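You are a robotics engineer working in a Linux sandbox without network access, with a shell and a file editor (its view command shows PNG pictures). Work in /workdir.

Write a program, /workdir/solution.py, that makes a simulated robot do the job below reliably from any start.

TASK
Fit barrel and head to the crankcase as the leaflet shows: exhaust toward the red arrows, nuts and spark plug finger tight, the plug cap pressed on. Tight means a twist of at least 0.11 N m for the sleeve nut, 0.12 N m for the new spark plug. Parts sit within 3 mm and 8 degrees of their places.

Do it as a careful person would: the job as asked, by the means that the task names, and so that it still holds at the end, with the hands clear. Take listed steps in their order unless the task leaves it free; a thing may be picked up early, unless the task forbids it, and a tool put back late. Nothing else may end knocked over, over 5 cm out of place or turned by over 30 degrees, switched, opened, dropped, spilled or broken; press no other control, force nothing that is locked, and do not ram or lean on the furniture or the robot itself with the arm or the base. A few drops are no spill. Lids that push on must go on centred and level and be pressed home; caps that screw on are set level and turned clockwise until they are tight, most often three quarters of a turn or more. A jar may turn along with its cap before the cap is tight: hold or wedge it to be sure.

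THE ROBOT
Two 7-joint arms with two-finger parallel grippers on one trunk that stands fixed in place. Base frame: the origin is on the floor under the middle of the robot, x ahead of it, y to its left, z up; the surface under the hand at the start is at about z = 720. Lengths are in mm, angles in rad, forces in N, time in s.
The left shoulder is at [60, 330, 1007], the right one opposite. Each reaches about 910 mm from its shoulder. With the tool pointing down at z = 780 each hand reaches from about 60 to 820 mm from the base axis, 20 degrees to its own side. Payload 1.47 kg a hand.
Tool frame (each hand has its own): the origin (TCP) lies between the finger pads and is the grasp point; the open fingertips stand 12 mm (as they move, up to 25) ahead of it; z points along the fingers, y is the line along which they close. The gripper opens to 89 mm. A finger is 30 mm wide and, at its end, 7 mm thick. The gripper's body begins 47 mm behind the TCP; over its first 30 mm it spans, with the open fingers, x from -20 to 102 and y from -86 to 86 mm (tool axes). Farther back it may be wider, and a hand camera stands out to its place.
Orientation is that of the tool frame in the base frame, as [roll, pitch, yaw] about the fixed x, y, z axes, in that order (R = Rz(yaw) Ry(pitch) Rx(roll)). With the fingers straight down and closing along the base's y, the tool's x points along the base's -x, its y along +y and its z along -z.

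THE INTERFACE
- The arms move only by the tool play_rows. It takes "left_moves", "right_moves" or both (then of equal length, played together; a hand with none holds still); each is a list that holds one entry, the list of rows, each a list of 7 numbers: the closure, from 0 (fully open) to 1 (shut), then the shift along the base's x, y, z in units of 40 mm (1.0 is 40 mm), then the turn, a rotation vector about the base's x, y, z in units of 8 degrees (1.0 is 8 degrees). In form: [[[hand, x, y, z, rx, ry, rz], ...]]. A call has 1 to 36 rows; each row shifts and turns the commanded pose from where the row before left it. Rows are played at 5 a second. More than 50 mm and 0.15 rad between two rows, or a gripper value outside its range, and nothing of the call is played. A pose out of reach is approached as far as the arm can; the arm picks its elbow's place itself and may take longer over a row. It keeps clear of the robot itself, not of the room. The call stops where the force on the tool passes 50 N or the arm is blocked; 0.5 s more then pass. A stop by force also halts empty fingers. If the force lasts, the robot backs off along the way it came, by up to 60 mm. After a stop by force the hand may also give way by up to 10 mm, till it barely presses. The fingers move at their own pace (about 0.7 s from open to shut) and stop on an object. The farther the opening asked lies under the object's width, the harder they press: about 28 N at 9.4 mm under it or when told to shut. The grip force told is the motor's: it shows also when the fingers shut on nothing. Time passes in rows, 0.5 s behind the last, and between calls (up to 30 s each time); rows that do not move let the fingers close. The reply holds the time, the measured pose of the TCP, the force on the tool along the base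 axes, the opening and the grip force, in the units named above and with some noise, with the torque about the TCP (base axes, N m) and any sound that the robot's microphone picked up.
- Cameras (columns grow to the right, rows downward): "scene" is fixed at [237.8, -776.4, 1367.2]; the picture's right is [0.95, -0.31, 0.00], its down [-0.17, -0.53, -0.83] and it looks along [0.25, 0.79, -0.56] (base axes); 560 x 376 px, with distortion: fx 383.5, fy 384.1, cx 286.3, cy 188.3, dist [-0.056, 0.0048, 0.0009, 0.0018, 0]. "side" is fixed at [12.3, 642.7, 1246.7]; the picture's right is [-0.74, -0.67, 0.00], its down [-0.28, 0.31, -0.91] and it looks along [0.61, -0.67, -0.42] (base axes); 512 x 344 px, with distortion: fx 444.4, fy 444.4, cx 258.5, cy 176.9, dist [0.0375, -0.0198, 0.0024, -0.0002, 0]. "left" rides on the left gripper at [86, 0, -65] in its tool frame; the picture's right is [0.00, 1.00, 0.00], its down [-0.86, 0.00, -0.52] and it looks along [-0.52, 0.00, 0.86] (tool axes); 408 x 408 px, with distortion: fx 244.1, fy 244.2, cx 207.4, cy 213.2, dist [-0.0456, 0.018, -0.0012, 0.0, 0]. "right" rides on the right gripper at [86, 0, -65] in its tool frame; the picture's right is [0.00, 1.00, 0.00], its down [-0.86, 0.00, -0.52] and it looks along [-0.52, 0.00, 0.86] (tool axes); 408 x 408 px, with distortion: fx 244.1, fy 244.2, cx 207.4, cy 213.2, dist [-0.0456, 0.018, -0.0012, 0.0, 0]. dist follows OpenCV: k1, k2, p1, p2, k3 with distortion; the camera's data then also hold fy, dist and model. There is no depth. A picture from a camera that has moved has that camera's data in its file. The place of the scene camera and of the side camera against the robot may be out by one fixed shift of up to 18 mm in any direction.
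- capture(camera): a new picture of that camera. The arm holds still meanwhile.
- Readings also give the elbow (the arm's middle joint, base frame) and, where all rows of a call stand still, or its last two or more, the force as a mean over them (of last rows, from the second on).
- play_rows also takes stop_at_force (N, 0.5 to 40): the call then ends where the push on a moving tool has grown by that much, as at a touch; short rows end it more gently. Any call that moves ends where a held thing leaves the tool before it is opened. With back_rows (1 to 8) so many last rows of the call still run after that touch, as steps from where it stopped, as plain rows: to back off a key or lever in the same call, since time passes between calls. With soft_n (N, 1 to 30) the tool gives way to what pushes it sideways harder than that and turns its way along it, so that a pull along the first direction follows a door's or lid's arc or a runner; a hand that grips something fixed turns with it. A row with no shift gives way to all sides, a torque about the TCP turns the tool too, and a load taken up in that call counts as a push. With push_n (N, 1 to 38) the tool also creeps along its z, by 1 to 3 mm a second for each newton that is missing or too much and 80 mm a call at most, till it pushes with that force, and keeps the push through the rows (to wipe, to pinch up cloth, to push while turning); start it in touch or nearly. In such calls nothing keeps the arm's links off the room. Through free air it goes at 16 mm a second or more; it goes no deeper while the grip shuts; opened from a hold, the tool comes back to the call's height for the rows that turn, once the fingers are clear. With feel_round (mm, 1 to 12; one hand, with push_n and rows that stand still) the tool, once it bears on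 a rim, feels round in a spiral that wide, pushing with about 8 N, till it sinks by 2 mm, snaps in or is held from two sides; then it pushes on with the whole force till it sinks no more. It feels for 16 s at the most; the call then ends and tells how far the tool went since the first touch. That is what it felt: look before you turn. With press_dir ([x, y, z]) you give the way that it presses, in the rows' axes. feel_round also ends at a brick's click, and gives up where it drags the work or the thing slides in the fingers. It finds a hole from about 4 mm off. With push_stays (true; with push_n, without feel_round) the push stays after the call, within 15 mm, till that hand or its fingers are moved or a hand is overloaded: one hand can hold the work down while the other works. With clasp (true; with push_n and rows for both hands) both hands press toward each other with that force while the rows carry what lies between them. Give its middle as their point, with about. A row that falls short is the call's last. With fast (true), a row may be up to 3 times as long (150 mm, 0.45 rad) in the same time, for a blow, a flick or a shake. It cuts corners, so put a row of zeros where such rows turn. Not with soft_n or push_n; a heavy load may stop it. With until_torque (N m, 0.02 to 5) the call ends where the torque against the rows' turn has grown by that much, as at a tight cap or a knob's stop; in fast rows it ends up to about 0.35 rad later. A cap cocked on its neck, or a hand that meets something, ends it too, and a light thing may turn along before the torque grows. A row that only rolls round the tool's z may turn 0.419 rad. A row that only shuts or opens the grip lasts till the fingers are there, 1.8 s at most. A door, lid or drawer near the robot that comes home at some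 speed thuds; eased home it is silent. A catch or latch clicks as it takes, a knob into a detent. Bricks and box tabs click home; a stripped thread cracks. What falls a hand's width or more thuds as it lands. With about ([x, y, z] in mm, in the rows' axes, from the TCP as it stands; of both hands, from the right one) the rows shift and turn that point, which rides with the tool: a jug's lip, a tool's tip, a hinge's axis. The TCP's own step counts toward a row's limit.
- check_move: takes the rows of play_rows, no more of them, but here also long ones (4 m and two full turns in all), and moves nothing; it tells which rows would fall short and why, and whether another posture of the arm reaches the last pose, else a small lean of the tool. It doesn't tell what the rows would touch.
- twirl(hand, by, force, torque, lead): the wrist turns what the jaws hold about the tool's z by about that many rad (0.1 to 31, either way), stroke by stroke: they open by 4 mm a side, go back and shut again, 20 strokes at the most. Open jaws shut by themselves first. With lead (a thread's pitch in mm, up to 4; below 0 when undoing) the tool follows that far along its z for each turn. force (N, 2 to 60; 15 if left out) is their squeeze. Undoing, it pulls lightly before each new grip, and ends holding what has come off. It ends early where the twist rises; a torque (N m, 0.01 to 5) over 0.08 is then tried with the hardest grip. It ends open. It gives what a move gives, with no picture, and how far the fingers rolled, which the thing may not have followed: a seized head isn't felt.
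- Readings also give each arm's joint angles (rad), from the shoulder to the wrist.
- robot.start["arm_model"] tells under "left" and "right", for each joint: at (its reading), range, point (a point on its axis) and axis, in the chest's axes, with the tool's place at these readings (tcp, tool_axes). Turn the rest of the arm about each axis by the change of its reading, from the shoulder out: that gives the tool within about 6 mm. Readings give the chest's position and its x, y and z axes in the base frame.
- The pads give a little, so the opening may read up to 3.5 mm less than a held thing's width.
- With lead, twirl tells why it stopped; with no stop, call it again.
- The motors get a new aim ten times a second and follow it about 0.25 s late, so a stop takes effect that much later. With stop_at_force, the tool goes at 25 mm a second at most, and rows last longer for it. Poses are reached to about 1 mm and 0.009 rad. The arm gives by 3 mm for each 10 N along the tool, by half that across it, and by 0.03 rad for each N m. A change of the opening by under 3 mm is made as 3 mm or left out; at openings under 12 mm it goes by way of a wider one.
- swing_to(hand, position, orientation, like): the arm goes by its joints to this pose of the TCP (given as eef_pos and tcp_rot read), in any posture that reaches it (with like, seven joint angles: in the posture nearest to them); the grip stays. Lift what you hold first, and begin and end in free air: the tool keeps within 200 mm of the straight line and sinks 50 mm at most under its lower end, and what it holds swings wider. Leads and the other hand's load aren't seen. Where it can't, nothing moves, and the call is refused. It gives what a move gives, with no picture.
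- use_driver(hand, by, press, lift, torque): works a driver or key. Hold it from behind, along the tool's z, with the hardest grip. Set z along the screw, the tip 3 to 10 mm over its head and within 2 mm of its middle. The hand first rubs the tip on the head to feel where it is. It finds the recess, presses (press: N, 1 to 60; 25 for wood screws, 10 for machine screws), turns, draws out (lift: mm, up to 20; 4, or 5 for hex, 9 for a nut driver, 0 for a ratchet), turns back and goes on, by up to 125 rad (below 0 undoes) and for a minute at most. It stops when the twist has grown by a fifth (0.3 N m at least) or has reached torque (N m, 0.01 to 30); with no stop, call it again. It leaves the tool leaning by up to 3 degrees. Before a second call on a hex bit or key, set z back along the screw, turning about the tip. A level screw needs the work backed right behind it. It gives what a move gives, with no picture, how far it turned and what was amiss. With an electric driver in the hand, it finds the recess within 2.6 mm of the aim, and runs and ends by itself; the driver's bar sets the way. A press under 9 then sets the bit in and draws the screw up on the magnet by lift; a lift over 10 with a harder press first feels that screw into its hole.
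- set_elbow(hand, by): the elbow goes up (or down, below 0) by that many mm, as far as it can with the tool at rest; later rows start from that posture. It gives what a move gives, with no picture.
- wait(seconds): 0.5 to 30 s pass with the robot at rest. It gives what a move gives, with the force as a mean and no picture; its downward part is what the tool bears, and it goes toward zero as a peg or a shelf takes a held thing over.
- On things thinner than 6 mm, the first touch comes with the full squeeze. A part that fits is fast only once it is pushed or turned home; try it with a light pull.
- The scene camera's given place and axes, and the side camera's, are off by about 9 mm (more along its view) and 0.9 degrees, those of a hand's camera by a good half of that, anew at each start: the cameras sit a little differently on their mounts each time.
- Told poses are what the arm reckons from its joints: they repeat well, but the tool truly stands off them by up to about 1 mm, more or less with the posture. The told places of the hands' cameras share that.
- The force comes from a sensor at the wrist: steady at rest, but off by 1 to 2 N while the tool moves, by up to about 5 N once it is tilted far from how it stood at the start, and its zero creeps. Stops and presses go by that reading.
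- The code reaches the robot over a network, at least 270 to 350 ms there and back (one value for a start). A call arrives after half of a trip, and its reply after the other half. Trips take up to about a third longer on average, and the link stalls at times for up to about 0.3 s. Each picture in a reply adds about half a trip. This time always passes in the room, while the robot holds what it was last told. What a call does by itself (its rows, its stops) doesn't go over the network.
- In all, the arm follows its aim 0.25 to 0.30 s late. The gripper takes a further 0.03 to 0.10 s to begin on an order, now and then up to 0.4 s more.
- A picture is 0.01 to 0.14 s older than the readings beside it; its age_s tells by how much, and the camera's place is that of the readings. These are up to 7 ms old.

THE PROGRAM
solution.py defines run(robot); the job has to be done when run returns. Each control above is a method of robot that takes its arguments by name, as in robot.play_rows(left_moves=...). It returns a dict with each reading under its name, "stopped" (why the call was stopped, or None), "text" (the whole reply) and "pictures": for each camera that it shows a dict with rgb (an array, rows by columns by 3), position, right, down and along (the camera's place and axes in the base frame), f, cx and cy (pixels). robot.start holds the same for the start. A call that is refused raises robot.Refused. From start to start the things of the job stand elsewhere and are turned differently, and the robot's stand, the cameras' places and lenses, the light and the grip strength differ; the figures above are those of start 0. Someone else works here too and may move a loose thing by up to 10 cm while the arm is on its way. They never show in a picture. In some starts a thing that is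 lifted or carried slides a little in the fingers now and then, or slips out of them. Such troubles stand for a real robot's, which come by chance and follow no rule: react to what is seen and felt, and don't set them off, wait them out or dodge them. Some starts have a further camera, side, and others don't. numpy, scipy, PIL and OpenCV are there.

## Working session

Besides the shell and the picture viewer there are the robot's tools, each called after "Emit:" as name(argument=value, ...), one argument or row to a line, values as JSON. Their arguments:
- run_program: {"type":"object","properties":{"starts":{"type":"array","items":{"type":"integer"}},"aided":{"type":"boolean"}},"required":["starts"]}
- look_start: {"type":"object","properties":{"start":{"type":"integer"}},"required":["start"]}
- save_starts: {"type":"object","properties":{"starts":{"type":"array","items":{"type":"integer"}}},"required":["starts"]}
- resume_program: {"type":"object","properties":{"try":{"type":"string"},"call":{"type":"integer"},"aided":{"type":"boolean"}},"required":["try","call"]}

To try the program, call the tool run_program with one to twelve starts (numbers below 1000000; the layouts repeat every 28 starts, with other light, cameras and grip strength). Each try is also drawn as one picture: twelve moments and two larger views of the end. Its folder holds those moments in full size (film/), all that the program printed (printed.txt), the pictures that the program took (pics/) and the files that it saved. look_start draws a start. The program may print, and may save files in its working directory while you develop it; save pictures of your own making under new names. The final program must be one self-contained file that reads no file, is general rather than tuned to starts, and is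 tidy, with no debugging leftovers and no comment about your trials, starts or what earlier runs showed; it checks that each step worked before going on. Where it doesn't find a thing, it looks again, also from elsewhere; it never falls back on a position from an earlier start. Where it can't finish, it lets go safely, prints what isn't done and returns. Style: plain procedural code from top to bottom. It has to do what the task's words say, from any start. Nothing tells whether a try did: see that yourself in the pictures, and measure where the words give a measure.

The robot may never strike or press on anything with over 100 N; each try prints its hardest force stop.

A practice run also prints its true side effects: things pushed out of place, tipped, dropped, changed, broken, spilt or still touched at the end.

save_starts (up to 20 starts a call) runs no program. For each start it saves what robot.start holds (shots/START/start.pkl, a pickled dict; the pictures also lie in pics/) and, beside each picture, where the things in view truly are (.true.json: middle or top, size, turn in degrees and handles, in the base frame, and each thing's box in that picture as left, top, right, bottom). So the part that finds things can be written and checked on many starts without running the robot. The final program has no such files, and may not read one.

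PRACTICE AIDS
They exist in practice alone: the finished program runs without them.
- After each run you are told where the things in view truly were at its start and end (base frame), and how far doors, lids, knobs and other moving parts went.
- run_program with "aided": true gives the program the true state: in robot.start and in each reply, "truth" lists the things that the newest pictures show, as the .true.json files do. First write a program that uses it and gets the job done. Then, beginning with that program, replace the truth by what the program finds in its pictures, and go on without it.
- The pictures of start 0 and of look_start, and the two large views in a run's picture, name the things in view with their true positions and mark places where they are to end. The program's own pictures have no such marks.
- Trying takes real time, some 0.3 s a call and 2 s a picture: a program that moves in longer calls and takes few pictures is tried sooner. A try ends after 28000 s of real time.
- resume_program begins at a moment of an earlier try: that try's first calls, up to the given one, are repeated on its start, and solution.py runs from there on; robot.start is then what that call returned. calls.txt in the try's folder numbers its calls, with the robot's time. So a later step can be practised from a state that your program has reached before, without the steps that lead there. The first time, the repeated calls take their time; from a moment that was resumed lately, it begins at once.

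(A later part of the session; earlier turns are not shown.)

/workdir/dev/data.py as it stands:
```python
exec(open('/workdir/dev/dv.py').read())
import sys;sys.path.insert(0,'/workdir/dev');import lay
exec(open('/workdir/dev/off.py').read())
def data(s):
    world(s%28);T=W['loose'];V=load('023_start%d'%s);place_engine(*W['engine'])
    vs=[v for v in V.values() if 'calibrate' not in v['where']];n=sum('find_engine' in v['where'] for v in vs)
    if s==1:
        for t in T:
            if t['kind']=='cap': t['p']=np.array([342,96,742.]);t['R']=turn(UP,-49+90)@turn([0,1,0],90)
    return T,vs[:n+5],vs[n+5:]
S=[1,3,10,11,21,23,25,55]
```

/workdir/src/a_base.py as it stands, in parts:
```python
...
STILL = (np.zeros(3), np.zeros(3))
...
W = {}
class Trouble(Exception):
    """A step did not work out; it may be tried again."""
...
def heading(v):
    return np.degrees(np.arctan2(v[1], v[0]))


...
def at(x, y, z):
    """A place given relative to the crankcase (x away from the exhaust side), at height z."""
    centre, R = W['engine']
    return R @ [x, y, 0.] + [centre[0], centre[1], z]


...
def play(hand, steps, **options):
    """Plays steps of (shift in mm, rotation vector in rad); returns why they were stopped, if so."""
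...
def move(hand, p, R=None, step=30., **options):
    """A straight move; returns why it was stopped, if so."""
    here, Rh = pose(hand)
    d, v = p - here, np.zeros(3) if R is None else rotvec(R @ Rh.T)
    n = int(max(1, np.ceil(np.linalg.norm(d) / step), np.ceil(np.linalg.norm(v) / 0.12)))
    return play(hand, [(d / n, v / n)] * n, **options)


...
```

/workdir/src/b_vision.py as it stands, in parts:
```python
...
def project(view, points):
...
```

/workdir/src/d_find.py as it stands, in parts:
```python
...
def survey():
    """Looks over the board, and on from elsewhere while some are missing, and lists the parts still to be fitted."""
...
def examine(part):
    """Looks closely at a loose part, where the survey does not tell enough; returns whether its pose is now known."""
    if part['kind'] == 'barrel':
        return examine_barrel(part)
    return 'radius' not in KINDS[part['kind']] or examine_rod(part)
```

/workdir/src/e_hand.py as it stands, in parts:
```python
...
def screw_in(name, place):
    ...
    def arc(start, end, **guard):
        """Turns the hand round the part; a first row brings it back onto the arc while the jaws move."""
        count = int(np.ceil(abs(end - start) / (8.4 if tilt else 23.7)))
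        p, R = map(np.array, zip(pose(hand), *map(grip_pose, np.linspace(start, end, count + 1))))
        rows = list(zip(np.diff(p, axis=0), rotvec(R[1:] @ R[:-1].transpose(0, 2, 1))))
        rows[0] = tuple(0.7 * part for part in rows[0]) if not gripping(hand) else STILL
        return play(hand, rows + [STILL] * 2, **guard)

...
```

```bash
cd /workdir && python - <<'E'
s=open('src/e_hand.py').read()
s=s.replace("""        return play(hand, rows + [STILL] * 2, **guard)""","""        return play(hand, [STILL] + rows + [STILL] * 2, **guard)""")
s=s.replace("Turns the hand round the part; a first row brings it back onto the arc while the jaws move.","Lets the jaws move, then turns the hand round the part; an open hand is first put back on the arc.")
open('src/e_hand.py','w').write(s)
E
cat > /tmp/t.py <<'E'
exec(open('/workdir/dev/data.py').read())
for s in S:
    T,sv,cv=data(s);q=list(sv[-5:]);t0=time.time()
    W['wanted']=['base gasket', 'barrel', 'head gasket', 'head'] + ['washer'] * 4 + ['nut'] * 4 + ['plug', 'cap']
    def look_at(*a,**k):
        if not q: raise Trouble('')
        return q.pop(0)
    _p=print;print=lambda *a,**k:None
    survey();print=_p
    print(s,'%.0fs'%(time.time()-t0),W['leaflet'][0][0]-at(0,0,0)[0],*['%s%.0f'%(p['kind'][0],min(np.linalg.norm((p['p']-t['p'])[:2]) for t in T if t['kind']==p['kind']))+('/%.0f'%((heading(p['R'][:,0])-heading([t for t in T if t['kind']==p['kind']][0]['R'][:,0])+90)%180-90) if p['kind']=='head' else '') for p in W['loose']],end='  ')
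    for p in W['loose']:
        if p['kind'] in ('nut','plug','cap'):
            q=[v for v in cv if abs(np.linalg.norm(v['place']-p['p'])-(150 if p['kind']=='nut' else 190))<9 and np.linalg.norm(project(v,p['p'])-[204,204])<150]
            if q:
                t=min(T,key=lambda t:np.linalg.norm(t['p']-p['p']));print=lambda *a,**k:None;n=len(q)
                try: r=examine(p)
                except Trouble as e: r=e
                print=_p;print(p['kind'],n,r,(p['p']-t['p']).round(1),'%.2f'%(p['R'][:,2]@t['R'][:,2]),end='; ')
    print()
E
python /tmp/t.py
```

```text
1 5s 179.24082185102884 b0 b0 h1 h0/1 w1 w1 w0 w1 n1 n1 n0 n1 p3 c102  Traceback (most recent call last):
  File "/tmp/t.py", line 16, in <module>
    try: r=examine(p)
           ~~~~~~~^^^
  File "/workdir/src/d_find.py", line 310, in examine
    return 'radius' not in KINDS[part['kind']] or examine_rod(part)
                                                  ~~~~~~~~~~~^^^^^^
  File "/workdir/src/d_find.py", line 292, in examine_rod
    if not views or fit_rod(part, views, spots) < 0.35:
                    ~~~~~~~^^^^^^^^^^^^^^^^^^^^
  File "/workdir/src/d_find.py", line 254, in fit_rod
    p, R, score = fit(views, shape, colour, p, lying(heading(part['R'][:, 2]), slope), (9, 9, 2, 12, 12, 12),
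                                               ~~~~~^^^^^^^^^^^^^^^^^^^^^^^^^^^^^^^^^
TypeError: lying() takes 1 positional argument but 2 were given
```

```bash
cd /workdir && ls && wc -l src/*.py dev/*.py && cat dev/build.py && cat dev/wrap.py && cat dev/dv.py
```

```text
dev
pics
runs
shots
solution.py
src
start0
truth.txt
   405 src/a_base.py
   294 src/b_vision.py
   280 src/c_plan.py
   310 src/d_find.py
   212 src/e_hand.py
   123 src/y_main.py
    50 dev/base.py
     7 dev/build.py
    11 dev/data.py
    50 dev/dv.py
    43 dev/ex.py
    84 dev/geo.py
    52 dev/kin.py
    17 dev/lay.py
   134 dev/lib.py
    17 dev/m1.py
    13 dev/m10.py
    32 dev/m2.py
    13 dev/m3.py
    34 dev/m4.py
     7 dev/m5.py
    18 dev/m6.py
    13 dev/m7.py
    21 dev/m8.py
     9 dev/m9.py
    23 dev/mock.py
    22 dev/off.py
    18 dev/show.py
    10 dev/t1.py
    14 dev/t_ik.py
    22 dev/t_plan.py
    10 dev/t_rough.py
    65 dev/wrap.py
    37 dev/x_survey.py
  2470 total
import sys,glob,base64,zlib
s=''.join(open(f).read() for f in sorted(glob.glob('/workdir/src/[a-z]_*.py')))
for f in sys.argv[1:]:
    if ':' in f:
        r,n=f.split(':');d=open('/workdir/runs/%s/cp/%03d.pkl'%(r,int(n)),'rb').read();s+='\nRESUME=%r\n'%base64.b64encode(zlib.compress(d)).decode()
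    else: s+='\n'+open('/workdir/dev/%s.py'%f).read()
compile(s,'solution.py','exec');open('/workdir/solution.py','w').write(s);print(len(s.split('\n')),'lines')


# ======================================================== development logging
import pickle, sys, time, traceback, os
np.set_printoptions(precision=1, suppress=True, linewidth=200)
LOG = dict(views=[], calls=0, t0=time.process_time())
def log(*a):
    with open('log.txt', 'a') as f:
        print('%4d %6.1f' % (LOG['calls'], W['now'].get('clock', 0)), *[('%.2f' % x if isinstance(x, (float, np.floating)) else x) for x in a], file=f)
def where(n=3):
    return '<'.join(f.name for f in reversed(traceback.extract_stack()[:-2]) if f.name not in ('call', '_call', 'play', 'move', 'must_move', 'wrapped', '<listcomp>', '<lambda>', '<genexpr>'))[:70].split('<run')[0]
def state():
    return {k: v for k, v in W.items() if k not in ('robot', 'now')}
_look = look
def look(camera):
    v = _look(camera); LOG['calls'] += 1
    LOG['views'].append(dict({k: x for k, x in v.items() if k not in ('rgb', 'hidden')}, call=LOG['calls'], camera=camera, where=where(),
                             held=pickle.loads(pickle.dumps(W['held'])), engine=W.get('engine')))
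    v['call'] = LOG['calls']
    pickle.dump(dict(views=LOG['views'], mount=W['mount'], wood=W['wood']), open('views.pkl', 'wb'))
    log('look', camera, where())
    return v
_call = call
def call(name, **k):
    LOG['calls'] += 1
    try:
        s = _call(name, **k)
    except Trouble as e:
        LOG['calls'] -= 1; raise
    h = k.get('hand') or ('left' if 'left_moves' in k else 'right'); r = W['now']
    extra = [l for l in r['text'].split('\n') if l.lower().startswith(('sound', 'heard', 'micro'))]
    log('.', name[:2], h[0], pose(h)[0], 'F', felt(h), 'T', r[h + '_wrist_torque'][2], 'w%.1f/%.0f' % (opening(h), r[h + '_grip_force']), where()[:30], (s or '')[:100].replace('stopped in', '').replace('the force on the tool changed by as much as was asked', 'FORCE').split('; the comm')[0])
    odd = {k: v for k, v in r.items() if not k.startswith(('left_', 'right_', 'chest')) and k not in ('stopped', 'text', 'clock', 'truth', 'pictures')}
    if odd or extra: log('SOUND', odd, extra)
    return s
_fit = fit
def fit(views, shape, kind, p, R, *a, **k):
    out = _fit(views, shape, kind, p, R, *a, **k)
    if 'mount_from' not in where() and not LOG.get('quiet'):
        log('fit', kind, len(views), out[0], 'moved', out[0] - p, np.degrees(rotvec(out[1] @ R.T)), 'score', float(out[2]), where()[:30])
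    return out
_mff = mount_from_fingers
def mount_from_fingers(v):
    out = _mff(v); log('mount', out[0], float(out[2])); return out
def Trouble_init(self, *a):
    Exception.__init__(self, *a); log('TROUBLE', *a, where())
Trouble.__init__ = Trouble_init
def checkpoint(name):
    if W['wanted'] and W['wanted'][0] == STOP: raise Trouble('dev stop')
    os.makedirs('cp', exist_ok=True); pickle.dump(dict(state(), calls=LOG['calls']), open('cp/%03d.pkl' % LOG['calls'], 'wb')); log('CHECKPOINT', name, 'cpu %.0f' % (time.process_time() - LOG['t0']))

RESUME = STOP = None
_run = run
def run(robot):
    if not RESUME: return _run(robot)
    import base64, zlib
    begin(robot); W.update(pickle.loads(zlib.decompress(base64.b64decode(RESUME)))); LOG['calls'] = W.pop('calls')
    try: do_job()
    except Trouble as e: print('Stopped', e)
    for hand in HANDS: park(hand)
def print(*a, _p=print, **k):
    if 'file' in k: return _p(*a, **k)
    LOG['prints'] = LOG.get('prints', 0) + 1
    if LOG['prints'] < 14: _p('%d:' % LOG['calls'], *a)
    log('PRINT', *a)
import pickle,time,glob,os
for f in sorted(glob.glob('/workdir/src/[a-y]_*.py')): exec(compile(open(f).read(),f,'exec'))
np.set_printoptions(precision=2,suppress=True,linewidth=170)
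W.update(mount={},wood={})
def old_views(run,names,h,fix=(0,0,0)):
    P=pickle.load(open('/workdir/runs/%s/pics.pkl'%run,'rb'));out=[]
    off=np.load('/workdir/dev/off0_%s.npy'%h)
    for n in names:
        pic,W['now']=P[n];v=as_view(pic,h)
        if h not in W['mount']:
            v['place']=v['place']+v['axes']@(off[:3]+fix);v['axes']=v['axes']@Rotation.from_rotvec(off[3:]).as_matrix();hide_fingers(v)
        out.append(v)
    return out
def drawn(v,items=(),sc=3,crop=None,g=0.7,kind=None,label=''):
    im=(255*(v['rgb'][:,:,::-1]/255)**g).astype(np.uint8) if kind is None else cv2.cvtColor(np.clip(128+2*channel(v,kind),0,255).astype(np.uint8),cv2.COLOR_GRAY2BGR)
    im=cv2.resize(im,None,fx=sc,fy=sc,interpolation=cv2.INTER_CUBIC)
    for shape,p,R in items:
        pts,nn=edge_points(v,shape,p,R);uv=project(v,pts@R.T+p);ok=in_sight(v,uv)
        for (a,b),o in zip((uv+.5)*sc-.5,ok):
            if abs(a)<1e4 and abs(b)<1e4: cv2.circle(im,(int(round(a)),int(round(b))),1,(0,0,255) if o else (255,0,0),-1)
    if crop:
        u,w=project(v,items[0][1]) if len(crop)==1 else crop[1:];r=int(crop[0]*sc)
        im=cv2.getRectSubPix(im,(2*r,2*r),(int(u*sc),int(w*sc)))
    cv2.putText(im,label,(4,16),0,0.5,(0,255,255),1)
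    return im
def sheet(ims,cols,out='/tmp/a.png'):
    ims=list(ims);H=max(i.shape[0] for i in ims);Wd=max(i.shape[1] for i in ims)
    ims=[cv2.copyMakeBorder(i,0,H-i.shape[0],0,Wd-i.shape[1],0) for i in ims]
    while len(ims)%cols: ims.append(np.zeros_like(ims[0]))
    cv2.imwrite(out,np.vstack([np.hstack(ims[i:i+cols]) for i in range(0,len(ims),cols)]))
def lying(yaw): return turn(UP,yaw)@turn([0,1,0],90)@turn(UP,30)
def ortho(v,c,yaw,hx,hy,sc=10,grid=5):
    xs,ys=np.meshgrid(np.arange(-hx,hx,1/sc),np.arange(hy,-hy,-1/sc));P=np.stack([xs,ys,0*xs],-1)@turn(UP,yaw).T+c;uv=project(v,P).astype(np.float32)
    im=cv2.remap((255*(v['rgb'][:,:,::-1]/255)**.7).astype(np.uint8),uv[...,0],uv[...,1],cv2.INTER_CUBIC)
    if grid:
        for x in np.arange(-hx//grid*grid,hx,grid):
            for y in np.arange(-hy//grid*grid,hy,grid): cv2.circle(im,(int((x+hx)*sc),int((hy-y)*sc)),2 if x==0 or y==0 else 1,(255,255,0),-1)
    return im
def load(run):
    """views of a logged run, by call number"""
    d=glob.glob('/workdir/runs/%s*'%run if '_' not in run else '/workdir/runs/%s'%run)[0];D=pickle.load(open(d+'/views.pkl','rb'));W['mount'],W['wood']=D['mount'],D['wood'];out={}
    files=sorted([f for f in glob.glob(d+'/pics/*.png') if not os.path.basename(f).startswith('000')],key=lambda f:int(os.path.basename(f).split('_')[0]))
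    for v,f in zip(D['views'],files[-len(D['views']):] if len(files)>len(D['views'])+1 else files):
        v['rgb']=cv2.imread(f)[:,:,::-1].astype(np.float32);v['hidden']=np.zeros(v['rgb'].shape[:2],np.uint8)
        if v['hand']:
            if v['hand'] in W['mount']: mount(v,*W['mount'][v['hand']])
            hide_fingers(v)
        out[v['call']]=v
        if v.get('engine'): W['engine']=v['engine']
    return out
```

```bash
cd /workdir && cat src/a_base.py
```

```text
import cv2
import numpy as np
from scipy.ndimage import map_coordinates
from scipy.sparse.csgraph import dijkstra
from scipy.spatial.transform import Rotation

HANDS = ('left', 'right')
UP = np.array([0., 0., 1.])
OPEN = 88.8
CAMERA = np.array([86., 0., -65.])
STILL = (np.zeros(3), np.zeros(3))

# Heights in the base frame (mm).
BENCH, BOARD, PLATE, DECK, STUD_TOP = 720., 732., 740., 827.6, 938.
BARREL_TOP, HEAD_FOOT = 901., 902.8
STUDS = np.array([(27., 27., 0.), (27., -27., 0.), (-27., 27., 0.), (-27., -27., 0.)])

# Where the board's rails and pegs, fixed relative to the crankcase, hold a thin part's top.
HOLDERS = {'base gasket': [(70, 185, 745.5)], 'head gasket': [(70, 300, 745.5)],
           'washer': [(70, y, 743.6) for y in (-160, -210, -260, -310)]}

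# What is known of the robot and the room; filled in as the job goes on.
W = {}


class Trouble(Exception):
    """A step did not work out; it may be tried again."""


# ---------------------------------------------------------------- geometry

def turn(axis, degrees):
    return Rotation.from_rotvec(np.multiply.outer(np.radians(degrees), axis)).as_matrix()


def rotvec(R):
    return Rotation.from_matrix(R).as_rotvec()


def unit(v):
    return v / (np.linalg.norm(v, axis=-1, keepdims=True) + 1e-12)


def heading(v):
    return np.degrees(np.arctan2(v[1], v[0]))


def align(a, b):
    """The shortest turn that takes direction a to b."""
    axis = np.cross(a, b)
    return Rotation.from_rotvec(unit(axis) * np.arctan2(np.linalg.norm(axis), a @ b)).as_matrix()


def tool(yaw, tilt=0.):
    """Fingers down, camera on the side that yaw points to; a tilt leans the fingers that way."""
    return turn(UP, yaw) @ turn([0, -1, 0], tilt) @ np.diag([1., -1., -1.])


def tip(width):
    """How far the fingertips stand ahead of the TCP at this opening."""
    return np.sqrt(55 ** 2 - (width / 2 - 8.935) ** 2) - 29.84


def at(x, y, z):
    """A place given relative to the crankcase (x away from the exhaust side), at height z."""
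    centre, R = W['engine']
    return R @ [x, y, 0.] + [centre[0], centre[1], z]


# -------------------------------------------------------------- kinematics

def learn_arms(start):
    chest, axes = np.array(start['chest position']), np.array(start['chest axes']).T
    W['arm'] = {}
    for hand in HANDS:
        model = start['arm_model'][hand]
        axis = unit(np.array(model['axis']) @ axes.T)
        cross = np.cross(np.eye(3), axis[:, None])
        low, high = np.array(model['range']).T
        W['arm'][hand] = dict(at=np.array(model['at']), low=low + 0.03, high=high - 0.03, axis=axis, cross=cross,
                              square=cross @ cross, point=np.array(model['point']) @ axes.T + chest,
                              tcp=axes @ model['tcp'] + chest, R=axes @ np.array(model['tool_axes']).T)


def shoulder(hand):
    return W['arm'][hand]['point'][0]


def forward(hand, q):
    """Tool places and axes, joint places and axes, for rows of joint angles."""
    arm = W['arm'][hand]
    change = (q - arm['at'])[:, :, None, None]
    turns = np.eye(3) + np.sin(change) * arm['cross'] + (1 - np.cos(change)) * arm['square']
    R, shift = np.tile(np.eye(3), (len(q), 1, 1)), np.zeros((len(q), 3))
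    points, axes = np.empty((2, len(q), 7, 3))
    for i in range(7):
        points[:, i], axes[:, i] = R @ arm['point'][i] + shift, R @ arm['axis'][i]
        R = R @ turns[:, i]
        shift = points[:, i] - R @ arm['point'][i]
    return R @ arm['tcp'] + shift, R @ arm['R'], points, axes


def strain(hand, q):
    """How awkward postures are (elbow or wrist rolled, joints near their ends), and the slope of that."""
    arm = W['arm'][hand]
    weight, off = np.array([0, 0, 1., 0, 0.5, 0, 0.02]), q - [0, 0, -0.3, 0, 0, 0, 0]
    over = np.maximum(q - arm['high'] + 0.45, 0) + np.minimum(q - arm['low'] - 0.3, 0)
    return (weight * off ** 2 + 6 * over ** 2).sum(1), weight * off + 6 * over


def inverse(hand, p, R, q=None, steps=12):
    """Joint angles for rows of poses, and how far they fall short: as rows would move from q, else the easiest."""
    arm = W['arm'][hand]
    free = q is None
    if free:
        out = p - shoulder(hand)
        q = np.tile([0, 0.2, -0.3, 1.7, 0, 1.0, 0], (len(p), 1))
        q[:, 0] = np.arctan2(out[:, 1], out[:, 0]) * arm['axis'][0, 2] + 0.3
        _, seed, _, axes = forward(hand, q)
        twist = seed.transpose(0, 2, 1) @ R
        q[:, 6] = np.arctan2(twist[:, 1, 0] - twist[:, 0, 1], twist[:, 0, 0] + twist[:, 1, 1])
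        q[:, 6] *= np.sign(axes[0, 6] @ seed[0, :, 2])
        steps = 36
    q = np.array(np.broadcast_to(q, (len(p), 7)))
    for step in range(steps + 1):
        here, Rh, points, axes = forward(hand, q)
        error = np.c_[p - here, 300 * rotvec(R @ Rh.transpose(0, 2, 1))]
        if step == steps or (not free and np.abs(error).max() < 0.05):
            break
        J = np.concatenate([np.cross(axes, here[:, None] - points), 300 * axes], 2)
        damped = J.transpose(0, 2, 1) @ J + np.eye(6) * (30 + 40 * np.linalg.norm(error, axis=1))[:, None, None]
        pull = -0.3 * strain(hand, q)[1] if free and 4 < step < steps - 8 else 0 * q
        change = pull + (J @ np.linalg.solve(damped, (error - np.einsum('nj,njk->nk', pull, J))[..., None]))[..., 0]
        q = q + change * np.minimum(1, 0.4 / (np.abs(change).max(1, keepdims=True) + 1e-9))
        if free and step < 12:
            q[:, 6] = (q[:, 6] + np.pi) % (2 * np.pi) - np.pi
        else:
            q = np.clip(q, arm['low'], arm['high'])
    return q, np.linalg.norm(error, axis=1)


def usable(hand, q):
    """Whether postures leave room for small corrections: the elbow not straight, no joint at its end."""
    arm = W['arm'][hand]
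    return (q[:, 3] > 0.6) & (q > arm['low'] + 0.06).all(1) & (q < arm['high'] - 0.06).all(1)


# -------------------------------------------------------------- clearances

def block(centre, half_x, half_y, top, bottom=0., corner=0., R=None):
    """An upright box with rounded corners, lined up with the crankcase unless R is given."""
    R = W['engine'][1] if R is None else R
    return [centre[0], centre[1], R[0, 0], R[1, 0], half_x - corner, half_y - corner, corner, bottom, top]


def fixtures():
    """The board and what is fixed on and around it, by name."""
    found = {'bench': block(at(0, 0, 0), 2000, 2000, BENCH),
             'board': block(at(-30, 0, 0), 165, 390, BOARD),
             'plate': block(at(0, 0, 0), 75, 90, PLATE),
             'case': block(at(0, 0, 0), 54, 42, DECK, corner=12),
             'shaft': block(at(0, -6, 0), 12, 74, 792, 760),
             'shelf': block(at(450, 25, 0), 257, 385, 850, 805),
             'on shelf': block(at(500, 25, 0), 255, 385, 1050, 805),
             'left clutter': block(at(100, 800, 0), 300, 290, 930),
             'right clutter': block(at(0, -900, 0), 300, 290, 830),
             'far clutter': block(at(400, -600, 0), 260, 260, 790, corner=70),
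             'stand': block([-100, 0], 250, 700, 750, R=np.eye(3)),
             'post': block([-100, 0], 40, 40, 1600, R=np.eye(3)),
             'holder': block(at(-57, -180, 0), 12, 12, 749, corner=12)}
    for k, (x, y) in enumerate([(1, 0), (-1, 0), (0, 1), (0, -1)]):
        found['jig %d' % k] = block(at(81 * x, 96 * y, 0), 5 + 16 * abs(y), 5 + 16 * abs(x), 739)
        found['peg %d' % k] = block(at(*HOLDERS['washer'][k]), 6, 6, 743, corner=6)
    edge, R = W['leaflet'] or (at(158, 110, 0), W['engine'][1])
    for top, below in ((875, 850), (905, 875), (945, 905), (1000, 945), (1070, 1000), (1160, 1070)):
        found['leaflet %d' % top] = block(edge + R @ [98 + (below - 850) / 3, 85, 0], 100, 220, top, 850, R=R)
    for hand in HANDS:
        found[hand + ' arm base'] = block(shoulder(hand), 70, 70, 1080, corner=70)
    for name in ('base gasket', 'head gasket'):
        found['rails of ' + name] = block(at(*HOLDERS[name][0]), 35, 30, 744)
    return found


def part_block(part):
    p, R, kind = part['p'], part['R'], KINDS[part['kind']]
    if 'radius' not in kind:
        (x0, y0, _), (x1, y1, z1) = kind['box']
        return block(p + R @ [(x0 + x1) / 2, 0, 0], (x1 - x0) / 2, (y1 - y0) / 2, p[2] + z1, corner=8, R=R)
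    half, radius, rise, run = kind['box'][1][2], kind['radius'], abs(R[2, 2]), np.hypot(*R[:2, 2])
    return block(p, half * run + radius * rise, radius, p[2] + half * rise + radius * run, corner=2,
                 R=turn(UP, heading(R[:, 2])))


def obstacles(without=None, unseen=True):
    """The fixtures, the engine as far as it is built, the loose parts but for one, and room not yet looked into."""
    loose = [part_block(part) for part in W['loose'] if part is not without]
    return np.array([*W['fixtures'].values(), *W['built'].values(), *loose, *W['unseen'] * unseen])


def other_arm(hand, q=None):
    """Blocks round the other arm, as it stands or in posture q."""
    p, _, points, _ = (v[0] for v in forward(other(hand), (joints(other(hand)) if q is None else q)[None]))
    balls = [(p + 95 * UP, 125)] + [(points[3] + share * (points[end] - points[3]), 75)
                                    for end in (1, 4) for share in (0, 0.35, 0.7, 1)]
    return np.array([block(middle, r, r, middle[2] + r, middle[2] - r, r, np.eye(3)) for middle, r in balls])


def gaps(balls, radii, blocks, far=40.):
    """For sets of balls (sets, balls, 3), the gap that each ball leaves to the nearest block, if that is not far."""
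    low, high = balls.min((0, 1)) - radii.max() - far, balls.max((0, 1)) + radii.max() + far
    least = np.full(balls.shape[:2], far + radii.max(), np.float32)
    x, y, z = np.moveaxis(balls.astype(np.float32), 2, 0)
    for cx, cy, cos, sin, hx, hy, corner, bottom, top in blocks.astype(np.float32):
        size = np.array([abs(cos) * hx + abs(sin) * hy, abs(sin) * hx + abs(cos) * hy]) + corner
        if top < low[2] or np.any([cx, cy] + size < low[:2]) or np.any([cx, cy] - size > high[:2]):
            continue
        a = np.abs((x - cx) * cos + (y - cy) * sin) - hx
        b = np.abs((y - cy) * cos - (x - cx) * sin) - hy
        side = np.hypot(np.maximum(a, 0), np.maximum(b, 0)) + np.minimum(np.maximum(a, b), 0) - corner
        over = np.maximum(z - top, bottom - z)
        least = np.minimum(least, np.hypot(np.maximum(side, 0), np.maximum(over, 0))
                           + np.minimum(np.maximum(side, over), 0))
    return least - radii


def hand_balls(width):
    """Balls (x, y, z, radius; tool frame) that cover the gripper; all but the fingers' include a margin."""
    half, end, swing = width / 2, tip(width), 0.85 * (1 - width / OPEN)
    balls = [(x, half + y, end - z, 0) for x in (-15, -7.5, 0, 7.5, 15)
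             for y, z in ((0, 0), (7, 0), (7, 7), (12, 14), (12, 24), (12, 36), (0, 12))]
    root = np.array([half + 9, end - 46])
    bend = [28 + 52 * np.cos(swing) - 23 * np.sin(swing), -92 + 52 * np.sin(swing) + 23 * np.cos(swing)]
    balls += [(0, *(root + t * (bend - root)), r) for t, r in ((0, 15), (0.5, 13), (1, 13))]
    balls += [(0, 34, -70, 28), (0, 26, -100, 35), (0, 16, -135, 41), (0, 48, -54, 11), (-46, 12, -90, 16),
              (-46, 12, -114, 16), (14, 22, -55, 13), (-14, 22, -55, 13)]
    balls += [(x, -y, z, r) for x, y, z, r in balls]
    balls += [(0, 0, -70, 28), (94, 0, -83, 29), (62, 0, -108, 14), (0, 0, -175, 48), (0, 0, -215, 48),
              (0, 0, -255, 50)]
    return np.array(balls, float)


def load_balls(hand):
    """Balls (tool frame) over the faces of what the hand holds."""
    held = W['held']
    if not held or held['hand'] != hand:
        return np.zeros((0, 4))
    grid = np.meshgrid(*[np.linspace(a, b, int((b - a) / 24) + 2) for a, b in zip(*KINDS[held['kind']]['box'])])
    points = np.stack(grid, -1).reshape(-1, 3) @ held['R'].T + held['p']
    return np.c_[points, np.zeros(len(points))]


def hand_gap(p, R, balls, blocks):
    return gaps(p[:, None] + balls[:, :3] @ R.transpose(0, 2, 1), balls[:, 3], blocks).min(1)


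def arm_gap(hand, q, blocks):
    points = forward(hand, q)[2]
    share = np.linspace(0, 1, 5)[:, None]
    balls = points[:, None, 4] * (1 - share) + points[:, None, 3] * share
    return gaps(balls, np.array([68., 60, 60, 62, 70]), blocks).min(1)


# ------------------------------------------------------------------ moving

def other(hand):
    return HANDS[hand == HANDS[0]]


def pose(hand):
    now = W['now']
    return np.array(now[hand + '_eef_pos'], float), Rotation.from_euler('xyz', now[hand + '_tcp_rot']).as_matrix()


def joints(hand):
    return np.array(W['now'][hand + '_joint angles'], float)


def opening(hand):
    return W['now'][hand + '_gripper_width']


def call(name, **arguments):
    try:
        W['now'] = getattr(W['robot'], name)(**arguments)
    except W['robot'].Refused as refusal:
        raise Trouble('%s was refused: %s' % (name, refusal))
    return W['now']['stopped']


def play(hand, steps, **options):
    """Plays steps of (shift in mm, rotation vector in rad); returns why they were stopped, if so."""
    closure = float(np.clip(1 - W['asked'][hand] / OPEN, 0, 1))
    rows = [[closure, *map(float, np.divide(d, 40)), *map(float, np.degrees(v) / 8)] for d, v in steps]
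    for first in range(0, len(rows), 36):
        if call('play_rows', **{hand + '_moves': [rows[first:first + 36]]}, **options):
            break
    return W['now']['stopped']


def jaws(hand, width):
    W['asked'][hand] = width
    play(hand, [STILL] * 2)


def move(hand, p, R=None, step=30., **options):
    """A straight move; returns why it was stopped, if so."""
    here, Rh = pose(hand)
    d, v = p - here, np.zeros(3) if R is None else rotvec(R @ Rh.T)
    n = int(max(1, np.ceil(np.linalg.norm(d) / step), np.ceil(np.linalg.norm(v) / 0.12)))
    return play(hand, [(d / n, v / n)] * n, **options)


def shift(hand, d, **options):
    return move(hand, pose(hand)[0] + d, **options)


def must_move(hand, p, R=None, **options):
    stopped = move(hand, p, R, **options)
    if stopped or np.linalg.norm(pose(hand)[0] - p) > 8:
        raise Trouble('the %s hand did not get where it was sent (%s)' % (hand, stopped))


def settle(hand, point, place, R, within=0.4):
    """Brings a point of the tool frame to a place as exactly as the joints' steps allow."""
    for attempt in range(14):
        p, Rh = pose(hand)
        error = place - p - Rh @ point
        angle = rotvec(R @ Rh.T)
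        if np.hypot(*error[:2]) < within * (1 + attempt / 14) and abs(error[2]) < 0.7 and np.abs(angle).max() < 0.006:
            return
        if attempt == 0:
            must_move(hand, place - R @ point, R, step=15)
        else:
            dither = W['dice'].normal(0, 0.001, 3)
            must_move(hand, p + 0.7 * error, Rotation.from_rotvec(0.6 * angle + dither).as_matrix() @ Rh)


def swing(hand, q, p=None, R=None, splits=2):
    """A joint move to posture q; a wide one is made in parts, so that it keeps to the way that was checked."""
    way, axes = forward(hand, np.linspace(joints(hand), q, 9))[:2]
    goal, Rg = (way[-1], axes[-1]) if p is None else (p, R)
    wide = (np.linalg.norm(way - np.linspace(way[0], way[-1], 9), axis=1).max() > 140
            or way[:, 2].min() < min(way[0, 2], way[-1, 2]) - 30)
    if not (wide and splits):
        try:
            stopped = call('swing_to', hand=hand, position=goal.tolist(), like=q.tolist(),
                           orientation=Rotation.from_matrix(Rg).as_euler('xyz').tolist())
        except Trouble:
            if not splits:
                raise
        else:
            if stopped or np.linalg.norm(pose(hand)[0] - goal) > (25 if p is None else 8):
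                raise Trouble('the %s arm did not get where it was sent (%s)' % (hand, stopped))
            return
    swing(hand, (joints(hand) + q) / 2, splits=splits - 1)
    swing(hand, q, p, R, splits - 1)


def posture_gaps(hand, q, balls, blocks):
    return np.minimum(hand_gap(*forward(hand, q)[:2], balls, blocks), arm_gap(hand, q, blocks))


def free_way(hand, a, b, balls, blocks):
    """Whether a joint move keeps its distance from all blocks; near its two ends a smaller one will do."""
    length = np.abs(b - a).max()
    way = np.linspace(0, 1, int(length / 0.03) + 4)
    gap = posture_gaps(hand, a + np.outer(way, b - a), balls, blocks)
    return np.all(gap >= np.minimum(18, np.minimum(gap[0] + 40 * length * way, gap[-1] + 40 * length * (1 - way)) - 2))


def travel(hand, q, p=None, R=None):
    """Takes the arm to posture q (that of pose p, R), by the shortest free way over postures drawn by lot."""
    start, blocks, dice = joints(hand), np.vstack([obstacles(), other_arm(hand)]), W['dice']
    balls = np.vstack([hand_balls(max(opening(hand), 12)), load_balls(hand)])
    if free_way(hand, start, q, balls, blocks):
        return swing(hand, q, p, R)
    seeds = np.linspace(start, q, 5)[dice.choice(5, 150, p=[0.3, 0.1, 0.2, 0.1, 0.3])]
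    places, axes = forward(hand, seeds)[:2]
    away = dice.random((150, 1)) * UP - dice.random((150, 1)) * axes[:, :, 2] + dice.normal(0, 0.35, (150, 3))
    places += unit(away) * dice.uniform(4, 17, (150, 1)) ** 2
    places[:, 2] = np.minimum(places[:, 2], 1170)
    stops = np.vstack([W['home'][hand], inverse(hand, places, axes, seeds, 15)[0]])
    stops = np.vstack([start, q, stops[usable(hand, stops) & (posture_gaps(hand, stops, balls, blocks) > 8)]])
    lengths, checked = np.abs(stops[:, None] - stops).max(2) + 0.7, set()
    while len(checked) < 500:
        before, way = dijkstra(lengths, indices=1, return_predecessors=True)[1], [0]
        if before[0] < 0:
            break
        while way[-1] != 1:
            way.append(before[way[-1]])
        for a, b in sorted(set(zip(way, way[1:])) - checked, key=min):
            checked |= {(a, b)}
            if not free_way(hand, stops[a], stops[b], balls, blocks):
                lengths[a, b] = lengths[b, a] = np.inf
                break
        else:
            for stop in way[1:-1]:
                swing(hand, stops[stop])
            return swing(hand, q, p, R)
    raise Trouble('no free way for the %s arm' % hand)


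def park(hand):
    if np.abs(joints(hand) - W['home'][hand]).max() > 0.25:
        travel(hand, W['home'][hand])
```

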